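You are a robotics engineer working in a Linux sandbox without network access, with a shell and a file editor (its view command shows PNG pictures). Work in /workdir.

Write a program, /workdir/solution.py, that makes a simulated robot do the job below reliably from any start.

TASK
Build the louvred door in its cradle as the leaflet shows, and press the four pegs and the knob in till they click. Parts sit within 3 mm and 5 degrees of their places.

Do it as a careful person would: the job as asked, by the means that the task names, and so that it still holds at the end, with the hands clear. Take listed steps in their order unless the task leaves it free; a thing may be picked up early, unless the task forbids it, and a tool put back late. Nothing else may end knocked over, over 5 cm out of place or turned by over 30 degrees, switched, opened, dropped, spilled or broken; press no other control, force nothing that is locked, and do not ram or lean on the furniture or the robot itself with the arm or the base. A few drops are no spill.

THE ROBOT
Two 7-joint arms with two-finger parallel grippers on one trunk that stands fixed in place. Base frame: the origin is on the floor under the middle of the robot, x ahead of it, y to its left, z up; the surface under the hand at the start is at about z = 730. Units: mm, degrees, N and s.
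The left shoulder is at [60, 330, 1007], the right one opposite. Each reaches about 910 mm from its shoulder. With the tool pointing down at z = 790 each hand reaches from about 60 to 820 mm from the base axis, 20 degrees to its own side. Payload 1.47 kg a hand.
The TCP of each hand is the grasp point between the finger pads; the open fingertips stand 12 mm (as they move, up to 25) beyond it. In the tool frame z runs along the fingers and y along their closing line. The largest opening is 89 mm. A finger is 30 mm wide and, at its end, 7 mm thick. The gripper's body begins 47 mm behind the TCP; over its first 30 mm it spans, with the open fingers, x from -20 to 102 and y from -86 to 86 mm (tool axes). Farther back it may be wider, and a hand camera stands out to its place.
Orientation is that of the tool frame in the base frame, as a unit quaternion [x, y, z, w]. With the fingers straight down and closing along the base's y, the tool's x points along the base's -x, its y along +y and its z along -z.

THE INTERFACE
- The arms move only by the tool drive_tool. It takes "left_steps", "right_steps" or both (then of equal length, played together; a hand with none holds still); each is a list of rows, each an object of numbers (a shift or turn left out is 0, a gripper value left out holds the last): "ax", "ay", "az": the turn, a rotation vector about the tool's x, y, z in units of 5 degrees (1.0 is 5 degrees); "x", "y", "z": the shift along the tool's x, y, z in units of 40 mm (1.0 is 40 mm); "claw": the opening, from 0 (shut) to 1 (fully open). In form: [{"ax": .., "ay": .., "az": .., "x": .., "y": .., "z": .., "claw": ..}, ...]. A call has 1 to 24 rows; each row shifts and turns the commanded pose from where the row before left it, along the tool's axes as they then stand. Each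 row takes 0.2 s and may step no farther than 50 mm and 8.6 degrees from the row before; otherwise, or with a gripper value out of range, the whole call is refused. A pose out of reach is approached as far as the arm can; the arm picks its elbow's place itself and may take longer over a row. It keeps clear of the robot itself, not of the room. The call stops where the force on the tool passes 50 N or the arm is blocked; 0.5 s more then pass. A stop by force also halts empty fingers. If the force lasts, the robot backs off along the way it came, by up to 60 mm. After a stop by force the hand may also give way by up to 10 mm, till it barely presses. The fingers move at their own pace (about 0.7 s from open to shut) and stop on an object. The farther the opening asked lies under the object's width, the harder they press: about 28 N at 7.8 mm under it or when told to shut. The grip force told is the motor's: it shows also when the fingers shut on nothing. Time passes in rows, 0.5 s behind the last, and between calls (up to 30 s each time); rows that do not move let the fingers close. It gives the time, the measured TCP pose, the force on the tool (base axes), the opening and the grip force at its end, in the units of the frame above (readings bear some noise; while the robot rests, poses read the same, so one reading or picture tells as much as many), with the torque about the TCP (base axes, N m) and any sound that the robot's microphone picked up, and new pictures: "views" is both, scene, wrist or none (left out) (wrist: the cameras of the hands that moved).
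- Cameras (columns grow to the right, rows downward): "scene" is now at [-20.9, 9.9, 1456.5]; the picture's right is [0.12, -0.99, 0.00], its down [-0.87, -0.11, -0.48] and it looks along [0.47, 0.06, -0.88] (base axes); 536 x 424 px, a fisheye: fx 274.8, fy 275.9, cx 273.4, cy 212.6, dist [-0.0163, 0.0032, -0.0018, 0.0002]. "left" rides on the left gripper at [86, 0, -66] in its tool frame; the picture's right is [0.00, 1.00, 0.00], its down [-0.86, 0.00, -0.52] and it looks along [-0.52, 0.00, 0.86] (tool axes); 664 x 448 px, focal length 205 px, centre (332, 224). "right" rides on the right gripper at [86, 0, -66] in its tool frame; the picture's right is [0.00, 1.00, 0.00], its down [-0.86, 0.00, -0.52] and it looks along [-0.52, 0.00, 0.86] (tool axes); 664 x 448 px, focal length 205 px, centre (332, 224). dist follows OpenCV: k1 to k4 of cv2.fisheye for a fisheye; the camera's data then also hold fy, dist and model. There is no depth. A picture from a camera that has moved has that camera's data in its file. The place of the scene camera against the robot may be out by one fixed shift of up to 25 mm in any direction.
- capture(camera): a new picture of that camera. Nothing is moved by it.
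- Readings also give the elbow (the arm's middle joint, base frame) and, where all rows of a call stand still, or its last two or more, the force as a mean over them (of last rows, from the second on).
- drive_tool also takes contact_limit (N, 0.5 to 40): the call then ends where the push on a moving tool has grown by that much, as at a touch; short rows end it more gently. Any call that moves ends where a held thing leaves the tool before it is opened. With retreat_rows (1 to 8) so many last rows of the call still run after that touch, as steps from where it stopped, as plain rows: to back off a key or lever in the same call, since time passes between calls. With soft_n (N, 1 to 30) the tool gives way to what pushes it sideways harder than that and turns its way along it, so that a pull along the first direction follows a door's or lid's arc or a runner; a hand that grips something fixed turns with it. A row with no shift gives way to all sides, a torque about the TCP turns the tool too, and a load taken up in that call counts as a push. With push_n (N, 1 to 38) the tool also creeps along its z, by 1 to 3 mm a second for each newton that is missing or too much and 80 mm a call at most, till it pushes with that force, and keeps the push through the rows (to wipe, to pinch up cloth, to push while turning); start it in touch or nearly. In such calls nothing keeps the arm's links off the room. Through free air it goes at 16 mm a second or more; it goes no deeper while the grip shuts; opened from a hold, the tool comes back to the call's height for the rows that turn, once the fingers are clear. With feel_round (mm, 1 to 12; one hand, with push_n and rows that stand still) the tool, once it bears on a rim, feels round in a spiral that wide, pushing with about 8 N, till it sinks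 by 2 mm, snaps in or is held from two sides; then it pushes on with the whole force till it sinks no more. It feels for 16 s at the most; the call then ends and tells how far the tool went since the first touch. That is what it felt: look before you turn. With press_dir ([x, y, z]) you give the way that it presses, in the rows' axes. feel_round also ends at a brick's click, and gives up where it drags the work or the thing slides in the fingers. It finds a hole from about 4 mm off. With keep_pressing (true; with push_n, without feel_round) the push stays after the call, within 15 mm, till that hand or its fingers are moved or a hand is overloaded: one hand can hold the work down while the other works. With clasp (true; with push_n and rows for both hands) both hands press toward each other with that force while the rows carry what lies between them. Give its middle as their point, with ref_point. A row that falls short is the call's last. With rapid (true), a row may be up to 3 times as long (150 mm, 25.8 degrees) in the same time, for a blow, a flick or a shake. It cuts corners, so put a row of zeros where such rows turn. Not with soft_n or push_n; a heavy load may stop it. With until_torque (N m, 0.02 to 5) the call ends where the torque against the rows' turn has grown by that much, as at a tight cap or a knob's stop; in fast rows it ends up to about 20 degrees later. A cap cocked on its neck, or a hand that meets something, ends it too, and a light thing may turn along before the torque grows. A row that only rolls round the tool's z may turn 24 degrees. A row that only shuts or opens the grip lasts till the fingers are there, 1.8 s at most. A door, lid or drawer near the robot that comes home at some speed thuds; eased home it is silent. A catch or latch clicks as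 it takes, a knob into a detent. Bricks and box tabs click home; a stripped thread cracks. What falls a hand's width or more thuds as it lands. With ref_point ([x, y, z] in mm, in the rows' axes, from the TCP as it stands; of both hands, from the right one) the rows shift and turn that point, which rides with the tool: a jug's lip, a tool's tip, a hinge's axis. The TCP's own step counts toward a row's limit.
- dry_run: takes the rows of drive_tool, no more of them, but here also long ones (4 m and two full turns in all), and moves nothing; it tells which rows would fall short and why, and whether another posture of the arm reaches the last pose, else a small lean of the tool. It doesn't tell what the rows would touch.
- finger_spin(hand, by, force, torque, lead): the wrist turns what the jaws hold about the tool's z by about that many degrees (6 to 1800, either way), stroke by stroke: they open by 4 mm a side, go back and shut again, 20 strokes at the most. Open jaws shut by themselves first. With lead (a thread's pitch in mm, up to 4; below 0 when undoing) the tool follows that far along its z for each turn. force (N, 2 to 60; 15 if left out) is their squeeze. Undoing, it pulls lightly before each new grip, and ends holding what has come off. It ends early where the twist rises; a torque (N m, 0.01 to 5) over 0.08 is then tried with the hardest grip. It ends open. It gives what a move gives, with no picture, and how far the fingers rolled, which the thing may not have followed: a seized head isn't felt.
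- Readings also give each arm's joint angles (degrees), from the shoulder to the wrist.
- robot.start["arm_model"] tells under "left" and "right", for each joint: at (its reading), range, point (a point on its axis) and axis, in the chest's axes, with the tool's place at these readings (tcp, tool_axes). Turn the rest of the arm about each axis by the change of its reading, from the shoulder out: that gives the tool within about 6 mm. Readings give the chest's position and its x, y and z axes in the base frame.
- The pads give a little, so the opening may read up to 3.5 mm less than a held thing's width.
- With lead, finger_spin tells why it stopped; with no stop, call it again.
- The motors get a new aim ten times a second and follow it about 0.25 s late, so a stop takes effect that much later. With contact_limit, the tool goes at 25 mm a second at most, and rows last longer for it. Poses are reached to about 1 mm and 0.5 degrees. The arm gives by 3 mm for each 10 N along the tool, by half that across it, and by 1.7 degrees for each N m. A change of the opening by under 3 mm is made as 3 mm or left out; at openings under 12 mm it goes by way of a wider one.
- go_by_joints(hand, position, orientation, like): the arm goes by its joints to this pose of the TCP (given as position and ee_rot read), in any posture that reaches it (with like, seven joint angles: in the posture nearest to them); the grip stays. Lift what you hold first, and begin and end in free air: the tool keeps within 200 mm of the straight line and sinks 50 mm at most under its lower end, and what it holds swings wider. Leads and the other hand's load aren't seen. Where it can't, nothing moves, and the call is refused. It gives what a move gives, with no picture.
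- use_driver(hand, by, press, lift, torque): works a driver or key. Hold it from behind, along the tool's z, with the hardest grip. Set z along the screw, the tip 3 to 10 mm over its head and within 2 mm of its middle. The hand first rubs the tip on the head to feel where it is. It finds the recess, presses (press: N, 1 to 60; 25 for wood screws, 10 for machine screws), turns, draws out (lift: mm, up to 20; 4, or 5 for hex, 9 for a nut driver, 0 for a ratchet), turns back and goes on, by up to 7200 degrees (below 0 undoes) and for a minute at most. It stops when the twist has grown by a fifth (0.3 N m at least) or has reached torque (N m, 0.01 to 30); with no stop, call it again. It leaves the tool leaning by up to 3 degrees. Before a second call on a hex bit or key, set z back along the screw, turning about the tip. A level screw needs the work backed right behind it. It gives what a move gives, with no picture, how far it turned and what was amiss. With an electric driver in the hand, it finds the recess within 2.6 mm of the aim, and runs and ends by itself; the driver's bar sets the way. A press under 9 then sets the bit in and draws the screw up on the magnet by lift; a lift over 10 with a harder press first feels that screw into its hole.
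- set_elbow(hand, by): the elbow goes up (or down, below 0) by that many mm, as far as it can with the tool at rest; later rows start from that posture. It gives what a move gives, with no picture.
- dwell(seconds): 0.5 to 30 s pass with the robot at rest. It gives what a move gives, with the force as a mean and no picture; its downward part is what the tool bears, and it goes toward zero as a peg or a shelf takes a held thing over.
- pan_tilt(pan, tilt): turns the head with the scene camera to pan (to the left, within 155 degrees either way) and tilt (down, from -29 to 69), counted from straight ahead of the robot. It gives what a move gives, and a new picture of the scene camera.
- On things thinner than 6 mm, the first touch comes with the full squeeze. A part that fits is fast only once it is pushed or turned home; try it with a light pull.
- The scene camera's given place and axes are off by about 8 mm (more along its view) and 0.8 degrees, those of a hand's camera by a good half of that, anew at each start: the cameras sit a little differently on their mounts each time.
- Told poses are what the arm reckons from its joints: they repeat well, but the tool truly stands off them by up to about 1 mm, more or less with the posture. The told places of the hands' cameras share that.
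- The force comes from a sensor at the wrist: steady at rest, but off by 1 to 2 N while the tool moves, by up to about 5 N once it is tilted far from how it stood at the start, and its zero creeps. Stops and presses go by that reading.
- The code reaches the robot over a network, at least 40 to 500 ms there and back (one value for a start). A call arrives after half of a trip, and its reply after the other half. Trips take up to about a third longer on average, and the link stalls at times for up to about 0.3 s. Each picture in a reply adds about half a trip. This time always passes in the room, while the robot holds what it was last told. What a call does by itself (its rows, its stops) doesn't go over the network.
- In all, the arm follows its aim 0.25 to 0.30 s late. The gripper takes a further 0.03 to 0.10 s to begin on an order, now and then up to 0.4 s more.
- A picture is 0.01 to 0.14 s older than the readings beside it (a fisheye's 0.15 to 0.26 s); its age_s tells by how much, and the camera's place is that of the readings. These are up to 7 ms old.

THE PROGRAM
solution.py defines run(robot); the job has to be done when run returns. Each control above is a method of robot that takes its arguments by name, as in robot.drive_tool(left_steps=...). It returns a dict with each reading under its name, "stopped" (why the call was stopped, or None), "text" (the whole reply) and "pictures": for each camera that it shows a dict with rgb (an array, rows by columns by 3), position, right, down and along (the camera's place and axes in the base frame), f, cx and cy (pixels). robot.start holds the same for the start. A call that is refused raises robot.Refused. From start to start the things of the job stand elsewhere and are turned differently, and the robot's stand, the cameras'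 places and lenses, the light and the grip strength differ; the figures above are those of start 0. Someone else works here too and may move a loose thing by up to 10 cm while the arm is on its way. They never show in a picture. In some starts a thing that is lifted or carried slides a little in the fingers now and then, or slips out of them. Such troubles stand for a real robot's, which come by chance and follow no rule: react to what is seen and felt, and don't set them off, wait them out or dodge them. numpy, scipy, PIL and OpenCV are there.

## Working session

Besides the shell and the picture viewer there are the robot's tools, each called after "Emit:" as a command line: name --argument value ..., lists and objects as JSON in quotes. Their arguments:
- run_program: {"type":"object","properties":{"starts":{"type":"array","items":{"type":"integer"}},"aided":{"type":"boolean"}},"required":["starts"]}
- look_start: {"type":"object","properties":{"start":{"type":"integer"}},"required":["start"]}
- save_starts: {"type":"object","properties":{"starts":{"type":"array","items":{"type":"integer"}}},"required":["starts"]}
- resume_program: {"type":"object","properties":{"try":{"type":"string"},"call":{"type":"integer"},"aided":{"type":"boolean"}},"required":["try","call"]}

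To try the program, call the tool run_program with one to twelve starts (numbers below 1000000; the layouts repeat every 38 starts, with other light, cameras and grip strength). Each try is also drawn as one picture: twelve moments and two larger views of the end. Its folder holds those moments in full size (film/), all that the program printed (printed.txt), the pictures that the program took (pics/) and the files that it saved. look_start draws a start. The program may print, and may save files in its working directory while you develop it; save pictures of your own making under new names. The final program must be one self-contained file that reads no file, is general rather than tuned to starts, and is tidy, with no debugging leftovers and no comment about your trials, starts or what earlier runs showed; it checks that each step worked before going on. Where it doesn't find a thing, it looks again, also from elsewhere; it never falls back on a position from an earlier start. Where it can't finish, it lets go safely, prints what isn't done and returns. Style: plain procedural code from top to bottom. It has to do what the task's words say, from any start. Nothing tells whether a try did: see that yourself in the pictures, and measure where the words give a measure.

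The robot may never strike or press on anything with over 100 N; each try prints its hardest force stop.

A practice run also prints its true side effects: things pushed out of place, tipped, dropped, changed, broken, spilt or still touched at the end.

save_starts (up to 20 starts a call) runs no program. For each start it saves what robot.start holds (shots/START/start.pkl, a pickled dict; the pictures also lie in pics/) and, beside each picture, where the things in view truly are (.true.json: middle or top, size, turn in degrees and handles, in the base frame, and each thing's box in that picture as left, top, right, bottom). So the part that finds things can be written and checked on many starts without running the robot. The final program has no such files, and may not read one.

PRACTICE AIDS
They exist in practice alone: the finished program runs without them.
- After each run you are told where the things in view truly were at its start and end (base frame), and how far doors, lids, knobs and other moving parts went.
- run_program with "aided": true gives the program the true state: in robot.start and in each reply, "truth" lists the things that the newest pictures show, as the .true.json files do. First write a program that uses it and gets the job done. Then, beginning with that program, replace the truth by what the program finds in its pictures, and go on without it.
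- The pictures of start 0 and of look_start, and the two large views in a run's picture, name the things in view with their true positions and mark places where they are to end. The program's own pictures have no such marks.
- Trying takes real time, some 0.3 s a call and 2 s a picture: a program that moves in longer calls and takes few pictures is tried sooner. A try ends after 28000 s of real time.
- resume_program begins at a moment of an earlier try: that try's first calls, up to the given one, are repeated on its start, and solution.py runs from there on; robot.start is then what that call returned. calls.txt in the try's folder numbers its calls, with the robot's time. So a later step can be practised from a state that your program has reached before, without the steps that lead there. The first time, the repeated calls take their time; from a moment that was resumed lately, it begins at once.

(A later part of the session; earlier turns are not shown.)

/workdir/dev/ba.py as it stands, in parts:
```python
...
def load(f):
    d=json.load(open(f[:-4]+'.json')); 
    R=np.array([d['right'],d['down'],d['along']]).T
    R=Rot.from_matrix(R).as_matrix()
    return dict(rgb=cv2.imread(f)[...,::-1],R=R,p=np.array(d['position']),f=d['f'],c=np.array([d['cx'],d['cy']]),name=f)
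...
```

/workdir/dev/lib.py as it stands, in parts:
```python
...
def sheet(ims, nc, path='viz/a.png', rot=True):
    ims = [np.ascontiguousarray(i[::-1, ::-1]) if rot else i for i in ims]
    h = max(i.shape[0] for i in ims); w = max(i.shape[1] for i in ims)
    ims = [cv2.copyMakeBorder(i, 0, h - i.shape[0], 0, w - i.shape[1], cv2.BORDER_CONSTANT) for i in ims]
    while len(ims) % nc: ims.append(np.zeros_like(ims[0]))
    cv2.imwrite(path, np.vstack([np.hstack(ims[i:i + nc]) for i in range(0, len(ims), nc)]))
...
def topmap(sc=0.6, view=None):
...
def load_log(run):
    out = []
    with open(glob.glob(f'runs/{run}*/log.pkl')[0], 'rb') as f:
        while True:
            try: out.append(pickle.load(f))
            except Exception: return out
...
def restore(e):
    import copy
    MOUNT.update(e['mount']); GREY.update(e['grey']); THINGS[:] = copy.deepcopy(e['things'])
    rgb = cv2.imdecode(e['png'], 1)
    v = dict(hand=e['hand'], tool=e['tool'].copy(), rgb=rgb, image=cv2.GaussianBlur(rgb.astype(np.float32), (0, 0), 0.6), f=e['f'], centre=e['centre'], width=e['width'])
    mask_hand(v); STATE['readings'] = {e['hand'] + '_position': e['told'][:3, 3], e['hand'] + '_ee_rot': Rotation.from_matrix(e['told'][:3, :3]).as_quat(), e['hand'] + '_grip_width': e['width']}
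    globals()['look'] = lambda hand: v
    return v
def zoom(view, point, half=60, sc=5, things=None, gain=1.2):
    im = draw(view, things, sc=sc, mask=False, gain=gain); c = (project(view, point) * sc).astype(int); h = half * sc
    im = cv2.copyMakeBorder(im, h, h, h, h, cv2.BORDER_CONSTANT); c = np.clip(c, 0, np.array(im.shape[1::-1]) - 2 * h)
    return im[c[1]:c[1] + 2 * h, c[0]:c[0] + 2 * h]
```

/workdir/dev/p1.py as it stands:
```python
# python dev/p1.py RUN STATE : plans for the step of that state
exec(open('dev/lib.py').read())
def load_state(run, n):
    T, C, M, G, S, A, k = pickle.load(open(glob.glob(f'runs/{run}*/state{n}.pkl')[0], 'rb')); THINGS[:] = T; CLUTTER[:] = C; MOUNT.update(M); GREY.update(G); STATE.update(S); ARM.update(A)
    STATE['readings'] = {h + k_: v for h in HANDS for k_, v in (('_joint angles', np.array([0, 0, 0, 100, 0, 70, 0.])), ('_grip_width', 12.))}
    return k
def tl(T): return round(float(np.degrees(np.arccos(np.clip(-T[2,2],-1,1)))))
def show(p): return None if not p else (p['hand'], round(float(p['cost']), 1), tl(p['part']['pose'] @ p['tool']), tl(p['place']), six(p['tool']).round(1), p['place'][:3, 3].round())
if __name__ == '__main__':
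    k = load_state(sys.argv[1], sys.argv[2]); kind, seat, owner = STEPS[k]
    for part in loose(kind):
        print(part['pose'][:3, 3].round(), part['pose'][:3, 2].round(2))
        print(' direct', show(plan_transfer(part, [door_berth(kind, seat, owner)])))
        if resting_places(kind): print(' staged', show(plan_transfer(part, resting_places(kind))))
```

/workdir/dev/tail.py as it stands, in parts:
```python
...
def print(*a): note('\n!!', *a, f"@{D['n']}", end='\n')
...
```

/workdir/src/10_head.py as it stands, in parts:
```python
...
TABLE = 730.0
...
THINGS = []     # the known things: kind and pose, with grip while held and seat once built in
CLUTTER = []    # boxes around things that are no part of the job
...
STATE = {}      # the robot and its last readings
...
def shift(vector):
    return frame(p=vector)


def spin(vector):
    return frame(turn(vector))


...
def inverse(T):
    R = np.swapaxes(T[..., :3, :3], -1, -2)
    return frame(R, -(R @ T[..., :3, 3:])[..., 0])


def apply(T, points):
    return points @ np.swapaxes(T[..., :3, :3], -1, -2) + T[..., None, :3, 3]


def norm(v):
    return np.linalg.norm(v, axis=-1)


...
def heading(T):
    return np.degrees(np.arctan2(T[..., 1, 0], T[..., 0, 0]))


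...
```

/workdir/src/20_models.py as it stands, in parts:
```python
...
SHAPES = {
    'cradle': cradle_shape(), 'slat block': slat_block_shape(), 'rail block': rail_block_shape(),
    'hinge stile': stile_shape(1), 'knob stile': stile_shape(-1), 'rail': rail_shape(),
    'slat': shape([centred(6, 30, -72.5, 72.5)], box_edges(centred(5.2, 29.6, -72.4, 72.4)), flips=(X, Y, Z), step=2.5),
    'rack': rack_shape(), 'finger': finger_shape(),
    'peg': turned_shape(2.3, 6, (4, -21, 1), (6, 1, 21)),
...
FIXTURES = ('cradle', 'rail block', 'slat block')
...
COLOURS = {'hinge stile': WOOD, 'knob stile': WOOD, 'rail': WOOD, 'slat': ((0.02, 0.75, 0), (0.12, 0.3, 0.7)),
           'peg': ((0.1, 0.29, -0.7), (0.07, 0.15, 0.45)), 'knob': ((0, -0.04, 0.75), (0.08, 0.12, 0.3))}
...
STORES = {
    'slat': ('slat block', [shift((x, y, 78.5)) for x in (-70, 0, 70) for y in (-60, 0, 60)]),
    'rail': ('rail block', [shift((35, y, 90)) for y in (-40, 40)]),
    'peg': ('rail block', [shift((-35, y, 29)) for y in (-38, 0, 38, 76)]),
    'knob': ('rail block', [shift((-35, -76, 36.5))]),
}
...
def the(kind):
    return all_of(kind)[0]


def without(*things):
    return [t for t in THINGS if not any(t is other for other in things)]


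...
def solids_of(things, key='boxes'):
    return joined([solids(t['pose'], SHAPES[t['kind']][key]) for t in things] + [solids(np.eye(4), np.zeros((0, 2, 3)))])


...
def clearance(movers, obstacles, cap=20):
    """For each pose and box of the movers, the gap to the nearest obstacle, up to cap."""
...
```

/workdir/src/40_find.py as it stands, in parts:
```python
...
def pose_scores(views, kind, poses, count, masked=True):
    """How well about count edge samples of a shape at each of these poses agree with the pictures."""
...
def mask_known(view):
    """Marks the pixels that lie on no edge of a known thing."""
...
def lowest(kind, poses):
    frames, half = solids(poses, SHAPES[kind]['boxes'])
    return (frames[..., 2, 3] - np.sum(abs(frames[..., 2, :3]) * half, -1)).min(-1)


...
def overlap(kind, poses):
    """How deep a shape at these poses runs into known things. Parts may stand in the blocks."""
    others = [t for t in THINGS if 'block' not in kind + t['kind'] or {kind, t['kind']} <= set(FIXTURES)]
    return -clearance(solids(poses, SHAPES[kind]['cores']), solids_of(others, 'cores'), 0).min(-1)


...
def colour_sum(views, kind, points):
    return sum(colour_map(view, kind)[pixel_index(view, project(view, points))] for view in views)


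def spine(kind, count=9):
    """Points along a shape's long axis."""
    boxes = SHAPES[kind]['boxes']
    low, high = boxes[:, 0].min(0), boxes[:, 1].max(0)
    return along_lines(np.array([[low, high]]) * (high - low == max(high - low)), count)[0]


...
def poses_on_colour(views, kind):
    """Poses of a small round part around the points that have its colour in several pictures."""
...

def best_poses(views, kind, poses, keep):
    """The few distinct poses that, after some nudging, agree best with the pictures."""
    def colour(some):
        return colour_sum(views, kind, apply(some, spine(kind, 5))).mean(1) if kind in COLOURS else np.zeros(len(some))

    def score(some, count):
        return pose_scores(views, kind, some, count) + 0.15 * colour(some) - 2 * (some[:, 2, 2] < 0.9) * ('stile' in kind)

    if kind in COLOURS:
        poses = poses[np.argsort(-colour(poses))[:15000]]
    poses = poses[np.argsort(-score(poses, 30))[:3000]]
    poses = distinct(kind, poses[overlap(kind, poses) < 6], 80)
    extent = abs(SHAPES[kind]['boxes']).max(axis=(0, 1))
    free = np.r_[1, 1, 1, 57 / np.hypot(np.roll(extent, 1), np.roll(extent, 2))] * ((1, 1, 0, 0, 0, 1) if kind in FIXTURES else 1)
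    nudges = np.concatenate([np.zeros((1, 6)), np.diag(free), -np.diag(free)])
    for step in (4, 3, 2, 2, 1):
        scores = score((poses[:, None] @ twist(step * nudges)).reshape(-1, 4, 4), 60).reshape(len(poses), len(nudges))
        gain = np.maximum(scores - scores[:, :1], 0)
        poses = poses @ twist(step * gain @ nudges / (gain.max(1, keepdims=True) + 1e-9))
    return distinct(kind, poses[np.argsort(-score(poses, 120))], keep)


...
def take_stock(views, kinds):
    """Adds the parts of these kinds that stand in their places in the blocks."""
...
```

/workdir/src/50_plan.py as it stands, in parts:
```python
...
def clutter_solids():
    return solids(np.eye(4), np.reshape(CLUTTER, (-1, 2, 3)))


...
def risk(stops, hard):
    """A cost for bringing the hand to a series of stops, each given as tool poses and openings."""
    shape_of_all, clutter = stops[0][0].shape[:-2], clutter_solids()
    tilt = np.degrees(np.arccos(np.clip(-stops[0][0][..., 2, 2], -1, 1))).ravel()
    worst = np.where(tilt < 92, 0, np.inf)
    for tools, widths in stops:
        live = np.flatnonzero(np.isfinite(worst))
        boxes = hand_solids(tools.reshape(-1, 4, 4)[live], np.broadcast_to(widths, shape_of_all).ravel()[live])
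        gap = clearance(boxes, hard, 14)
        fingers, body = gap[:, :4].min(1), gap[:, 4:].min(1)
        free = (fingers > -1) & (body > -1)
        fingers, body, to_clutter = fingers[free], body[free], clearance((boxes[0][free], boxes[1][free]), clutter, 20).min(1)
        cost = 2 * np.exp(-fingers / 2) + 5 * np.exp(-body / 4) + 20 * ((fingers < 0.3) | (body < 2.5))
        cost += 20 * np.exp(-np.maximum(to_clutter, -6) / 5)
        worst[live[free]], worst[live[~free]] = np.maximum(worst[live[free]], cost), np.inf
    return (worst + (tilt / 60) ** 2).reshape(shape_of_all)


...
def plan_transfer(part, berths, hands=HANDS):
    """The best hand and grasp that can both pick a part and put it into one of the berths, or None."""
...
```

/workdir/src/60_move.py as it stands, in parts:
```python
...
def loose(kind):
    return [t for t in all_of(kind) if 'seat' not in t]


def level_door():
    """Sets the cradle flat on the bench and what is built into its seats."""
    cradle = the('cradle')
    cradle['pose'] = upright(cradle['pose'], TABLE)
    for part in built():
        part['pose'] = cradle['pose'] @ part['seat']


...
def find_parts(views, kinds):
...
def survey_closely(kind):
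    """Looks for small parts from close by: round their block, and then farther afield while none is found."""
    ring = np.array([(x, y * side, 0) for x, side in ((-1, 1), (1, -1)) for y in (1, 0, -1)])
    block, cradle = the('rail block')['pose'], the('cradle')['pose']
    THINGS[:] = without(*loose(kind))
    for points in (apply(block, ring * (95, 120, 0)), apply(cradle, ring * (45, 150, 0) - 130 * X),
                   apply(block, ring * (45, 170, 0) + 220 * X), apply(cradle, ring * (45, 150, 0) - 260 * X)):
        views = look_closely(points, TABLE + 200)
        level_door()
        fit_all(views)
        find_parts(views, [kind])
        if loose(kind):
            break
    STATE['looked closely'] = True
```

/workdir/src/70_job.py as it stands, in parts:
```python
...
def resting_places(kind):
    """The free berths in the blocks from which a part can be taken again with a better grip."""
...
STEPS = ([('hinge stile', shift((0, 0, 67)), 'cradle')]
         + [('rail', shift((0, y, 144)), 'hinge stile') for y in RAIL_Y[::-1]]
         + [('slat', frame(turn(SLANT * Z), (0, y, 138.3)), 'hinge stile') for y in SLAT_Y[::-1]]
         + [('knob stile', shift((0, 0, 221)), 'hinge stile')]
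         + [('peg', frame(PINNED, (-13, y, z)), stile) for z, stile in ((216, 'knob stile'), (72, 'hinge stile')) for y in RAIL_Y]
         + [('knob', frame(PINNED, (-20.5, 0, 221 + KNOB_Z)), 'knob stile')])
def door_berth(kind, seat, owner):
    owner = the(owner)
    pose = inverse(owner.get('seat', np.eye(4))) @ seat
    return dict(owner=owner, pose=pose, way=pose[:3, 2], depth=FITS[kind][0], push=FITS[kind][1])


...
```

View /workdir/viz/a.png

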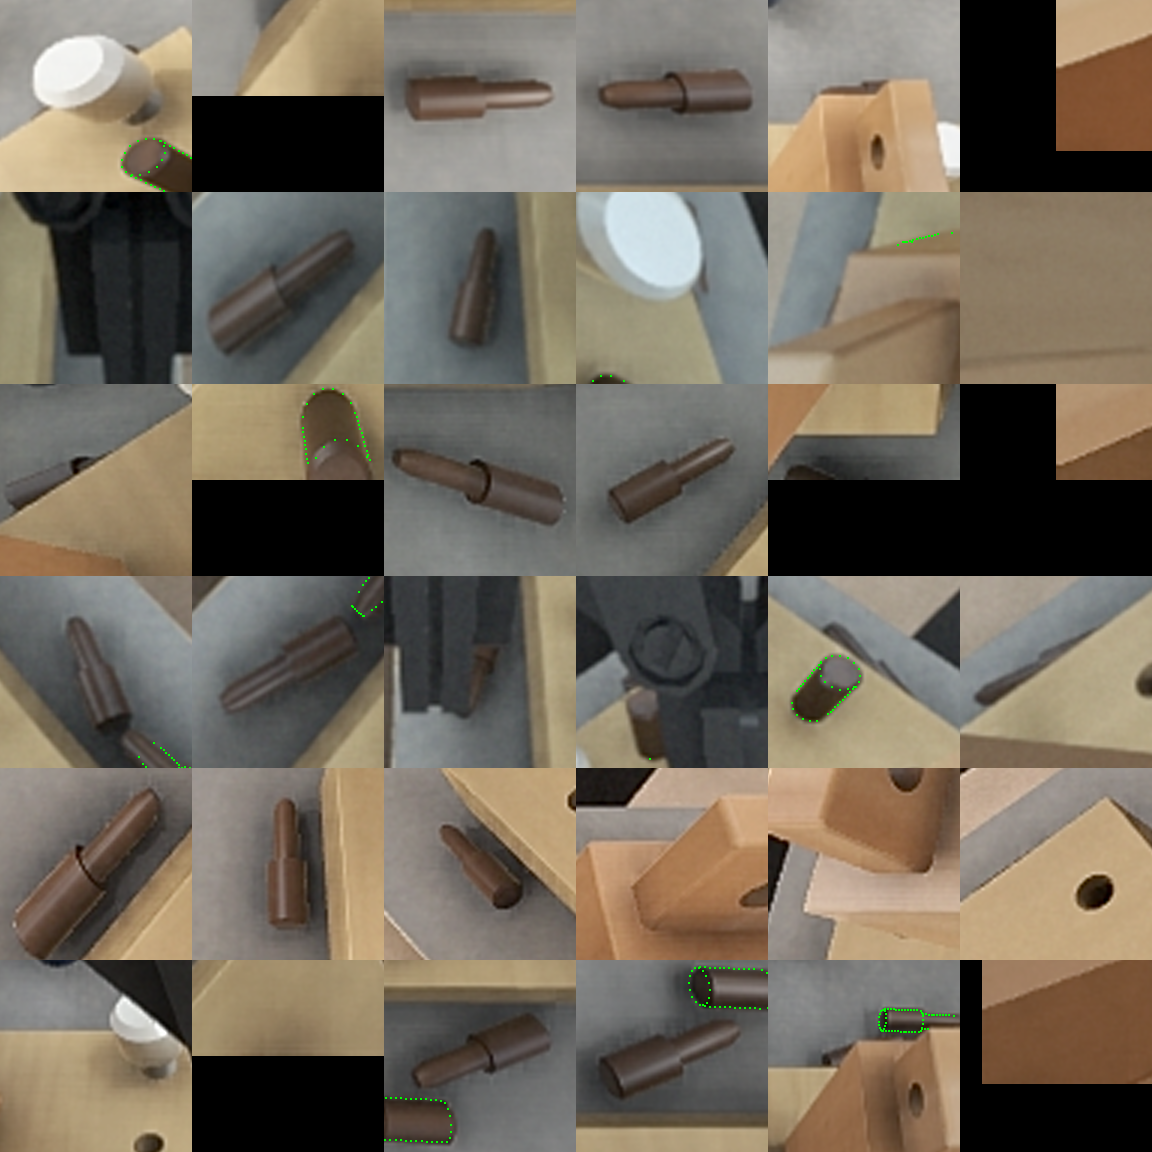

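```bash
cd /workdir; grep -n "def blocked" -A14 src/30_vision.py; grep -n "def support" -B12 -A6 src/30_vision.py; grep -n "def rays" -A5 src/30_vision.py; cat > dev/q3.py <<'EOF'
exec(open('dev/p1.py').read().split("if __name__")[0])
for a in sys.argv[1:]:
    s, p = a.split(':'); p = np.r_[eval(p), 6]; run = glob.glob(f'runs/03[2-6]_start{s}')[-1][5:]
    L = [e for e in load_log(run) if e['tag'] == 'close'][:6]; views = [restore(e) for e in L]; load_state(run, 1)
    P = apply(the('rail block')['pose'], p[None])[0]
    THINGS[:] = without(*loose('peg')); take_stock(views, ['peg'])
    for v in views: mask_known(v)
    poses = poses_on_colour(views, 'peg'); d = norm(poses[:, :3, 3] - P)
    best = best_poses(views, 'peg', poses, 20); db = norm(best[:, :3, 3] - P)
    print(a, 'seeds', len(poses) // 7 // 94, f'{d.min():.1f}', 'best', db.argmin(), f'{db.min():.1f}', 'colour', [round(float(colour_sum([v], 'peg', P[None])[0]), 2) for v in views])
EOF
python dev/q3.py 12:-18,-120 14:-76,-52 27:34,-121 31:-79,5 32:-73,65 34:2,-111 27:-74,88
```

```text
51:def blocked(eye, points, frames, half):
52-    """Whether one of the boxes lies between the eye and each point."""
53-    out = np.zeros(len(points), bool)
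54-    sight = points - eye
55-    length = norm(sight)
56-    for T, size in zip(frames, half):
57-        middle = T[:3, 3] - eye
58-        near = np.flatnonzero((middle @ middle - (sight @ middle / length) ** 2 < size @ size) & ~out)
59-        origin, way = -middle @ T[:3, :3], sight[near] @ T[:3, :3] + 1e-9
60-        first, second = (-size - origin) / way, (size - origin) / way
61-        enter, leave = np.minimum(first, second).max(1), np.maximum(first, second).min(1)
62-        out[near] = (enter < leave) & (enter < 1) & (leave > 0)
63-    return out
64-
65-
174-    model, hits, total = SHAPES[thing['kind']], 0, 0
175-    for view in views:
176-        chosen = visible(view, [thing])[0]
177-        if len(chosen):
178-            points, _, offset, contrast = match_edges(view, thing, chosen, 1.5)
179-            sight = unit(points - camera(view)[:3, 3]) @ thing['pose'][:3, :3]
180-            weight = model['weight'][chosen] * norm(np.cross(sight, model['tangent'][chosen]))
181-            hits += np.sum(weight * np.sqrt(contrast) * np.exp(-(offset / 0.9) ** 4))
182-            total += weight.sum()
183-    return hits, total
184-
185-
186:def support(views, thing):
187-    hits, total = agreement(views, thing)
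188-    return hits / (total + 5)
34:def rays(view, pixels):
35-    flat = (pixels - view['centre']) / view['f']
36-    return unit(np.concatenate([flat, np.ones_like(flat[..., :1])], -1)) @ camera(view)[:3, :3].T
37-
38-
39-def project(view, points):
12:-18,-120 seeds 52 1.1 best 17 92.6 colour [0.0, 0.0, 0.31, 0.34, 0.03, 0.0]
14:-76,-52 seeds 43 1.3 best 8 143.3 colour [0.0, 0.32, 0.98, 0.0, 0.02, 0.02]
27:34,-121 seeds 60 0.8 best 17 112.2 colour [0.0, 0.0, 0.68, 0.44, 0.0, 0.0]
31:-79,5 seeds 46 1.0 best 14 48.4 colour [0.03, 0.05, 0.0, 0.0, 0.0, 0.0]
32:-73,65 seeds 60 0.7 best 10 66.5 colour [0.47, 0.59, 0.27, 0.0, 0.0, 0.0]
34:2,-111 seeds 47 0.4 best 9 34.7 colour [0.0, 0.0, 0.92, 0.11, 0.01, 0.0]
27:-74,88 seeds 60 1.4 best 7 160.5 colour [0.7, 0.78, 0.0, 0.0, 0.01, 0.0]
```

```bash
cd /workdir; python - <<'EOF'
import re
p='src/40_find.py'; s=open(p).read()
old=s[s.index("def best_poses("):s.index("    poses = poses[np.argsort(-score(poses, 30))[:3000]]")]
new='''def best_poses(views, kind, poses, keep):
    """The few distinct poses that, after some nudging, agree best with the pictures. Half of these may not show a part."""
    def colour(some, seen):
        return colour_sum(seen, kind, apply(some, spine(kind, 5))).mean(1) if kind in COLOURS else np.zeros(len(some))

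    def score(some, count):
        each = np.sort([pose_scores([view], kind, some, count) + 0.15 * colour(some, [view]) for view in views], axis=0)
        return each[len(views) // 2 * (kind in STORES):].sum(0) - 2 * (some[:, 2, 2] < 0.9) * ('stile' in kind)

    if kind in COLOURS and not SHAPES[kind]['round']:
        poses = poses[np.argsort(-colour(poses, views))[:15000]]
'''
s=s.replace(old,new); open(p,'w').write(s)
EOF
cat > dev/q4.py <<'EOF'
# peg search on the close views of all layouts: python dev/q4.py [starts]
exec(open('dev/p1.py').read().split("if __name__")[0])
tot = [0, 0, 0]; t0 = time.time()
for s in [int(a) for a in sys.argv[1:]] or range(11, 38):
    run = glob.glob(f'runs/03[456]_start{s}')[0][5:]; L = load_log(run); known = []
    for e in L: known += [np.array(t['centre'], float) for t in e['truth'] or [] if 'peg' in t['name']]
    for n in (0, 1): load_state(run, n); known += [t['pose'][:3, 3] for t in loose('peg')]
    known = [p for i, p in enumerate(known) if all(norm(p - q) > 14 for q in known[:i])]
    views = [restore(e) for e in L if e['tag'] == 'close'][:6]; load_state(run, 1); B = inverse(the('rail block')['pose'])
    THINGS[:] = without(*loose('peg')); find_parts(views, ['peg']); f = lambda p: str(apply(B, p[None])[0].round().astype(int).tolist()).replace(' ', '')
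    missed = [f(p) for p in known if all(norm(p - t['pose'][:3, 3]) > 4 for t in loose('peg'))]
    new = [f(t['pose'][:3, 3]) + f"m{100*t['merit']:.0f}" for t in loose('peg') if all(norm(p - t['pose'][:3, 3]) > 4 for p in known)]
    if missed or new: print(s, 'missed', *missed, 'new', *new)
    pickle.dump([t['pose'] for t in loose('peg')], open(f'dev/pegs{s}.pkl', 'wb'))
print(time.time() - t0)
EOF
(python dev/q4.py $(seq 11 24) > /tmp/a.txt & python dev/q4.py $(seq 25 37) > /tmp/b.txt; wait); cat /tmp/a.txt /tmp/b.txt
```

```text
12 missed [-18,-120,5] new
14 missed [73,85,5] new
17 missed [66,92,5] new
24 missed [74,74,5] [-2,-130,5] new [-6,-130,5]m52
74.46107578277588
26 missed [76,74,6] new
27 missed [34,-121,5] new
28 missed [74,30,5] new
31 missed [-79,5,5] new
33 missed [72,27,6] new
35 missed [76,78,6] new
36 missed new [9,-119,5]m66
70.71023058891296
```

```bash
cd /workdir; cat > dev/q5.py <<'EOF'
exec(open('dev/p1.py').read().split("if __name__")[0])
for a in sys.argv[1:]:
    s, p = a.split(':'); p = np.r_[eval(p), 6]; run = glob.glob(f'runs/03[2-6]_start{s}')[-1][5:]
    views = [restore(e) for e in load_log(run) if e['tag'] == 'close'][:6]; load_state(run, 1); B = the('rail block')['pose']
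    P = apply(B, p[None])[0]
    THINGS[:] = without(*loose('peg')); take_stock(views, ['peg'])
    for v in views: mask_known(v)
    poses = poses_on_colour(views, 'peg'); poses = poses[lowest('peg', poses) > TABLE - 10]; d = norm(poses[:, :3, 3] - P)
    E = np.array([pose_scores([v], 'peg', poses, 30) for v in views]); C = np.array([colour_sum([v], 'peg', apply(poses, spine('peg', 5))).mean(1) for v in views])
    sc = np.sort(E + 0.15 * C, 0)[3:].sum(0); o = np.argsort(-sc); r = np.flatnonzero(d[o] < 5)[0]
    print(a, 'rank', r, E[:, o[r]], C[:, o[r]])
    for k in (o[r // 2], o[r // 5]): print('   ', apply(inverse(B), poses[k, None, :3, 3])[0].round(), E[:, k], C[:, k], overlap('peg', poses[k]).round(1))
EOF
python dev/q5.py 12:-18,-120 27:34,-121 31:-79,5
```

```text
12:-18,-120 rank 153 [-0.01  0.    0.03  0.03  0.02  0.  ] [0.   0.   0.36 0.53 0.23 0.  ]
    [-76.  28.  16.] [ 0.03 -0.04  0.    0.    0.05 -0.  ] [0.29 0.32 0.   0.   0.7  0.22] -0.0
    [ -32. -212.   15.] [-0.01  0.    0.01  0.01  0.06  0.  ] [0.26 0.   0.   0.62 0.69 0.  ] -0.0
27:34,-121 rank 49 [0.05 0.   0.08 0.02 0.   0.  ] [0.03 0.   0.83 0.46 0.   0.  ]
    [-81. -86.   4.] [ 0.02  0.04  0.01  0.01 -0.02 -0.01] [0.48 0.87 0.77 0.01 0.05 0.04] -0.0
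    [-86. -83.   7.] [ 0.02  0.01  0.04  0.02 -0.02 -0.01] [0.8  0.78 0.8  0.05 0.08 0.02] -0.0
31:-79,5 rank 51 [ 0.06  0.03  0.01  0.    0.   -0.02] [0.12 0.29 0.   0.   0.01 0.  ]
    [-74.  40.  17.] [ 0.05  0.06  0.    0.   -0.02 -0.02] [0.1  0.32 0.   0.   0.   0.  ] -0.0
    [-71.  53.  12.] [ 0.05  0.05  0.    0.   -0.03  0.03] [0.13 0.23 0.   0.   0.   0.  ] -0.0
```

```bash
cd /workdir; python - <<'EOF'
p='src/40_find.py'; s=open(p).read()
s=s.replace("+ 0.15 * colour(some, [view]) for view in views], axis=0)","+ share * colour(some, [view]) for view in views], axis=0)")
s=s.replace("""    if kind in COLOURS and not SHAPES[kind]['round']:
        poses = poses[np.argsort(-colour""","""    share = 0.04 if SHAPES[kind]['round'] else 0.15
    if kind in COLOURS and not SHAPES[kind]['round']:
        poses = poses[np.argsort(-colour""")
s=s.replace("poses = poses[np.argsort(-score(poses, 30))[:3000]]","poses = poses[np.argsort(-score(poses, 70 if SHAPES[kind]['round'] else 30))[:3000]]")
open(p,'w').write(s)
EOF
(python dev/q4.py $(seq 11 24) > /tmp/a.txt & python dev/q4.py $(seq 25 37) > /tmp/b.txt; wait); cat /tmp/a.txt /tmp/b.txt
```

```text
16 missed [-80,-54,6] new
23 missed [71,83,5] new [72,84,9]m57
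86.0376045703888
28 missed [74,30,5] new
31 missed [-79,5,5] [-54,-455,5] new [-53,-471,4]m53
33 missed [72,27,6] new
35 missed [76,78,6] new
36 missed new [9,-119,5]m67
83.27174162864685
```

```bash
cd /workdir; python - <<'EOF'
p='src/40_find.py'; s=open(p).read()
s+='''

def clear_clutter(parts):
    """Drops the low columns of clutter that have turned out to be these parts."""
    near = clearance(clutter_solids(), solids_of(parts))
    CLUTTER[:] = [box for box, gap in zip(CLUTTER, near) if gap > 8 or box[1][2] > TABLE + 35]
'''
open(p,'w').write(s)
p='src/60_move.py'; s=open(p).read()
s=s.replace("""            break
    STATE['looked closely'] = True""","""            break
    clear_clutter(loose(kind))
    STATE['looked closely'] = True""")
open(p,'w').write(s)
p='src/50_plan.py'; s=open(p).read()
s=s.replace("cost += 20 * np.exp(-np.maximum(to_clutter, -6) / 5)","cost += np.where(to_clutter > 0, 25 * np.exp(-abs(to_clutter) / 5), np.inf)")
open(p,'w').write(s)
EOF
cat > dev/q6.py <<'EOF'
# peg worlds with the door built
exec(open('dev/p1.py').read().split("if __name__")[0])
OLD = {0: '033_start0', 6: '033_start6', 7: None, 8: '033_start8', 9: '033_start9', 10: '033_start10', 1: '031_start1'}
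def peg_world(s):
    if s < 11:
        run = OLD[s]; ns = sorted((int(f.split('state')[1][:-4].rstrip('t')), f) for f in glob.glob(f'runs/{run}/state*.pkl'))
        n = [f.split('state')[1][:-4] for n, f in ns if pickle.load(open(f, 'rb'))[-1] == 14][0]; load_state(run, n)
    else:
        run = glob.glob(f'runs/03[456]_start{s}')[0][5:]; load_state(run, 0); far = [t['pose'] for t in loose('peg')]; load_state(run, 1)
        poses = pickle.load(open(f'dev/pegs{s}.pkl', 'rb')) + [t['pose'] for t in loose('peg')] + far
        poses = [p for i, p in enumerate(poses) if all(norm(p[:3, 3] - q[:3, 3]) > 20 for q in poses[:i]) and norm(p[:3, 3] - the('rail block')['pose'][:3, 3]) < 250]
        odd = [t for t in loose('rail')]
        THINGS[:] = [t for t in THINGS if t['kind'] in FIXTURES + ('rack', 'knob')] + [dict(kind='peg', pose=p) for p in poses]
        THINGS.extend(dict(kind=k, seat=seat, pose=np.eye(4)) for k, seat, _ in STEPS[:13]); level_door()
        if len(odd) < 2: CLUTTER[:] = []
    clear_clutter(loose('peg'))
def in_block(p): return str(apply(inverse(the('rail block')['pose']), p[None, :3, 3])[0].round().astype(int).tolist()[:2]).replace(' ', '') + f"{heading(inverse(the('rail block')['pose']) @ p @ spin(-90 * Y)):.0f}"
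def brief(p): return '-' if not p else f"{p['cost']:.0f}{p['hand'][0]}{'e' if p['width'] > 30 else ''}"
if __name__ == '__main__':
    for s in map(int, sys.argv[1:]):
        peg_world(s); out = []; t0 = time.time()
        for part in loose('peg'):
            if part['pose'][2, 2] > 0.5: continue
            a = plan_transfer(part, [door_berth(*STEPS[16])]); b = plan_transfer(part, resting_places('peg')) if not a or a['cost'] > 18 else 0
            if b != 0: out.append(f"{in_block(part['pose'])} {brief(a)}/{brief(b)}")
        if out: print(s, ' | '.join(out), flush=True)
EOF
(python dev/q6.py 1 8 9 10 $(seq 11 22) > /tmp/a.txt 2>&1 & python dev/q6.py $(seq 23 37) > /tmp/b.txt 2>&1; wait); cat /tmp/a.txt /tmp/b.txt | cut -c1-200
```

```text
Traceback (most recent call last):
  File "/workdir/dev/q6.py", line 21, in <module>
    peg_world(s); out = []; t0 = time.time()
    ~~~~~~~~~^^^
  File "/workdir/dev/q6.py", line 7, in peg_world
    n = [f.split('state')[1][:-4] for n, f in ns if pickle.load(open(f, 'rb'))[-1] == 14][0]; load_state(run, n)
        ~~~~~~~~~~~~~~~~~~~~~~~~~~~~~~~~~~~~~~~~~~~~~~~~~~~~~~~~~~~~~~~~~~~~~~~~~~~~~~~~~^^^
IndexError: list index out of range
23 [-83,77]54 -/10le | [72,84]-102 -/-
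24 [55,-123]29 42l/32le | [-3,-130]-101 -/25l
25 [5,-127]79 -/9r | [-77,-78]-83 -/10le
26 [-35,-124]140 -/16le | [79,75]-88 -/10re | [-76,77]89 -/9re
27 [-76,88]-91 -/9re | [35,-122]-18 -/11re | [-85,-83]-27 -/11r
28 [16,-118]-21 -/- | [-17,-118]-40 -/- | [-71,18]95 -/9re
29 [16,120]-27 -/10re | [27,-119]145 -/42re
30 [75,-7]97 -/11re
31 [-76,52]93 -/9re
32 [-18,122]168 81l/33r | [29,-120]-136 -/- | [-73,65]-91 -/10le
33 [49,-112]156 -/- | [5,-115]26 -/- | [71,26]87 -/9re
34 [1,-112]19 -/- | [-32,-129]-2 -/15l | [-80,15]-86 -/9re
35 [3,-126]118 -/9r | [-72,82]93 35l/9re | [76,79]-103 -/32re
36 [-78,-26]-97 -/10le | [9,-119]-49 -/39l
37 [-77,8]-88 -/10le | [8,-123]34 -/13re
```

```bash
cd /workdir; cat > dev/q7.py <<'EOF'
exec(open('dev/q6.py').read().split("if __name__")[0])
ims = []
for s in map(int, sys.argv[1:]):
    run = glob.glob(f'runs/03[456]_start{s}')[0][5:]; v = restore([e for e in load_log(run) if e['tag'] == 'survey'][6]); peg_world(s)
    c = the('rail block')['pose'][:3, 3]; im = topmap(1.0); x, y = int(710 - c[1]), int(920 - c[0])
    ims += [im[y - 150:y + 110, x - 20:x + 300], cv2.resize(zoom(v, c + (0, -170, 40), 100, 2, [], 1.2)[::-1, ::-1], (260, 260))]
sheet([np.hstack(ims[i:i + 2]) for i in range(0, len(ims), 2)], 2, rot=False)
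EOF
python dev/q7.py 28 32 33 34 24 36
```

```text
Traceback (most recent call last):
  File "/workdir/dev/q7.py", line 1, in <module>
    exec(open('dev/q6.py').read().split("if __name__")[0])
    ~~~~^^^^^^^^^^^^^^^^^^^^^^^^^^^^^^^^^^^^^^^^^^^^^^^^^^
  File "<string>", line 2
    exec(open('dev/p1.py').read().split("
                                        ^
SyntaxError: unterminated string literal (detected at line 2)
```

View /workdir/viz/a.png

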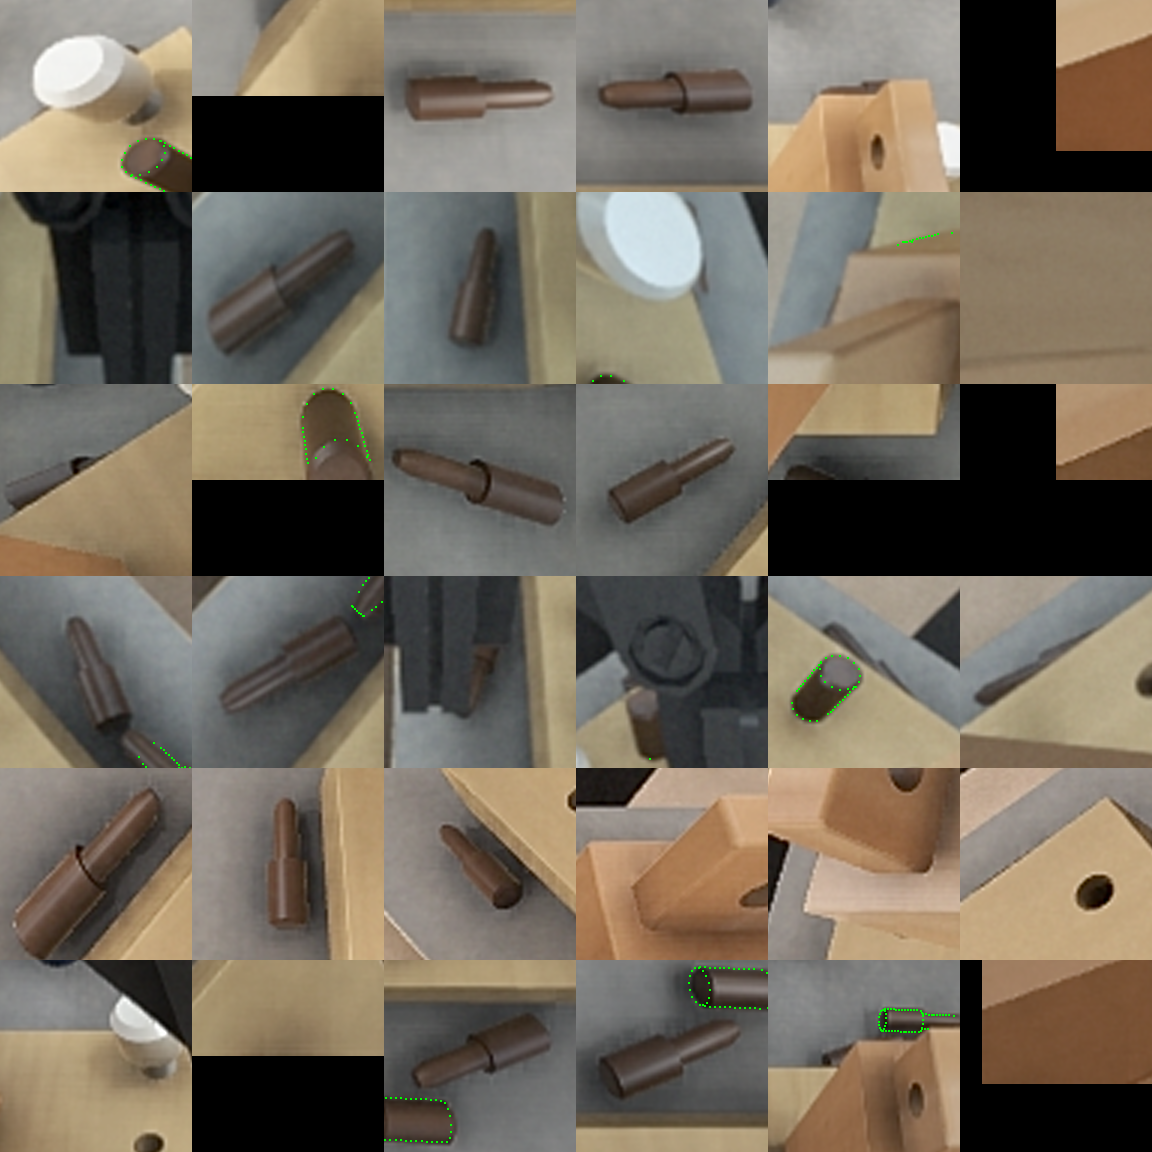

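```bash
cd /workdir; sed -i '1s/.*/exec(open("dev\/q6.py").read().split("\\nif __name__")[0])/' dev/q7.py; sed -i "s/1: '031_start1'/1: '030_start1'/" dev/q6.py; python dev/q7.py 28 32 33 34 24 36 && echo ok
```

```text
ok
```

View /workdir/viz/a.png

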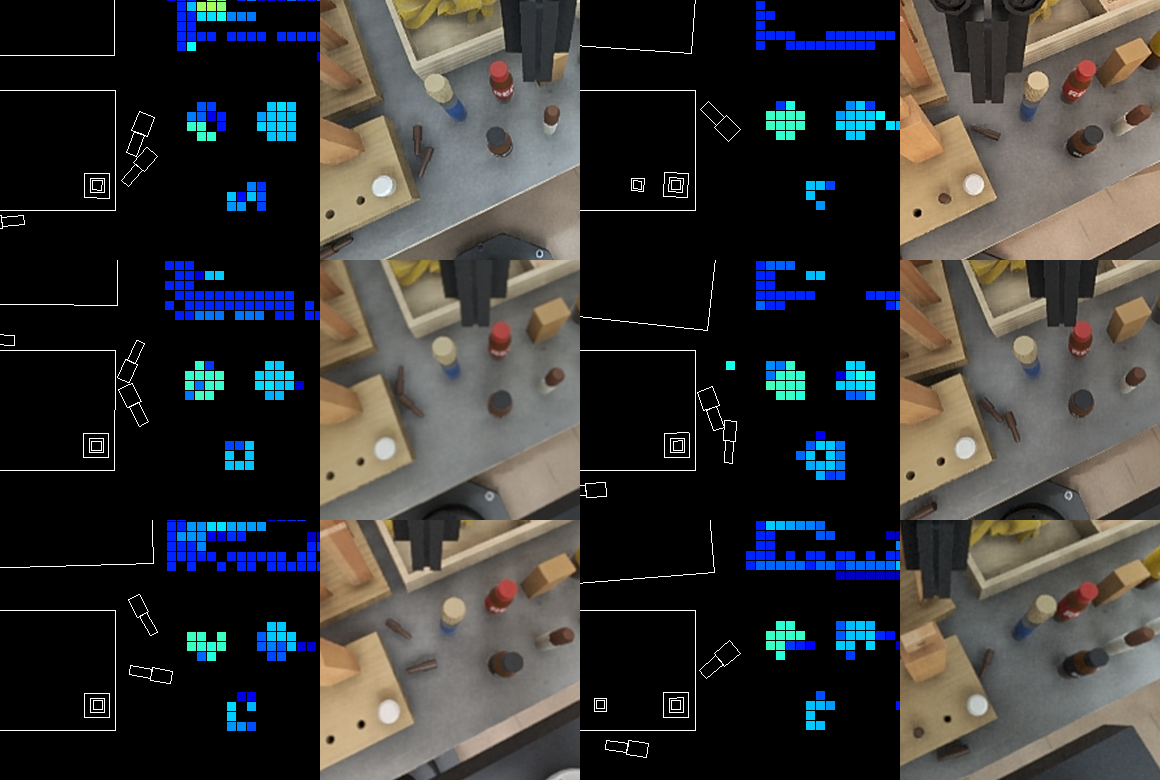

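```bash
cd /workdir; cat > dev/q8.py <<'EOF'
exec(open("dev/q6.py").read().split("\nif __name__")[0])
def plans(part):
    a = plan_transfer(part, [door_berth(*STEPS[16])]); b = plan_transfer(part, resting_places('peg')) if not a or a['cost'] > 18 else None
    return min([p for p in (a, b) if p], key=lambda p: p['cost'], default=None)
for s in map(int, sys.argv[1:]):
    peg_world(s); out = []; B = the('rail block'); home = B['pose']
    THINGS[:] = without(*[t for t in loose('peg') if t['pose'][2, 2] > 0.5])
    for part in loose('peg'):
        local = apply(inverse(home), part['pose'][None, :3, 3])[0]
        if local[0] < -60 and abs(local[1]) < 100 or local[1] > 100: continue
        a = plans(part)
        if a and a['cost'] < 18: continue
        move = shift(home[:3, :3] @ ((0, 28, 0) if local[1] < -100 else (-22, 0, 0)))
        for t in (B, the('knob')): t['pose'] = move @ t['pose']
        b = plans(part)
        for t in (B, the('knob')): t['pose'] = inverse(move) @ t['pose']
        out.append(f"{in_block(part['pose'])} {brief(a)}>{brief(b)}")
    if out: print(s, ' | '.join(out), flush=True)
EOF
(python dev/q8.py 8 9 10 $(seq 11 22) > /tmp/a.txt 2>&1 & python dev/q8.py $(seq 23 37) > /tmp/b.txt 2>&1; wait); cat /tmp/a.txt /tmp/b.txt | cut -c1-200
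```

```text
8 [-32,-128]12 ->-
10 [51,-110]28 ->14l | [4,-124]29 ->11re
16 [25,-139]37 48l>24l
20 [24,-127]37 23re>13l
22 [73,47]77 ->9re
23 [72,84]-102 ->11r
24 [55,-123]29 32le>18l | [-3,-130]-101 25l>20le
28 [16,-118]-21 ->10re | [-17,-118]-40 ->58re
29 [27,-119]145 42re>14l
32 [29,-120]-136 ->16re
33 [49,-112]156 ->- | [5,-115]26 ->-
34 [1,-112]19 ->26r
35 [76,79]-103 32re>9re
36 [9,-119]-49 39l>13l
```

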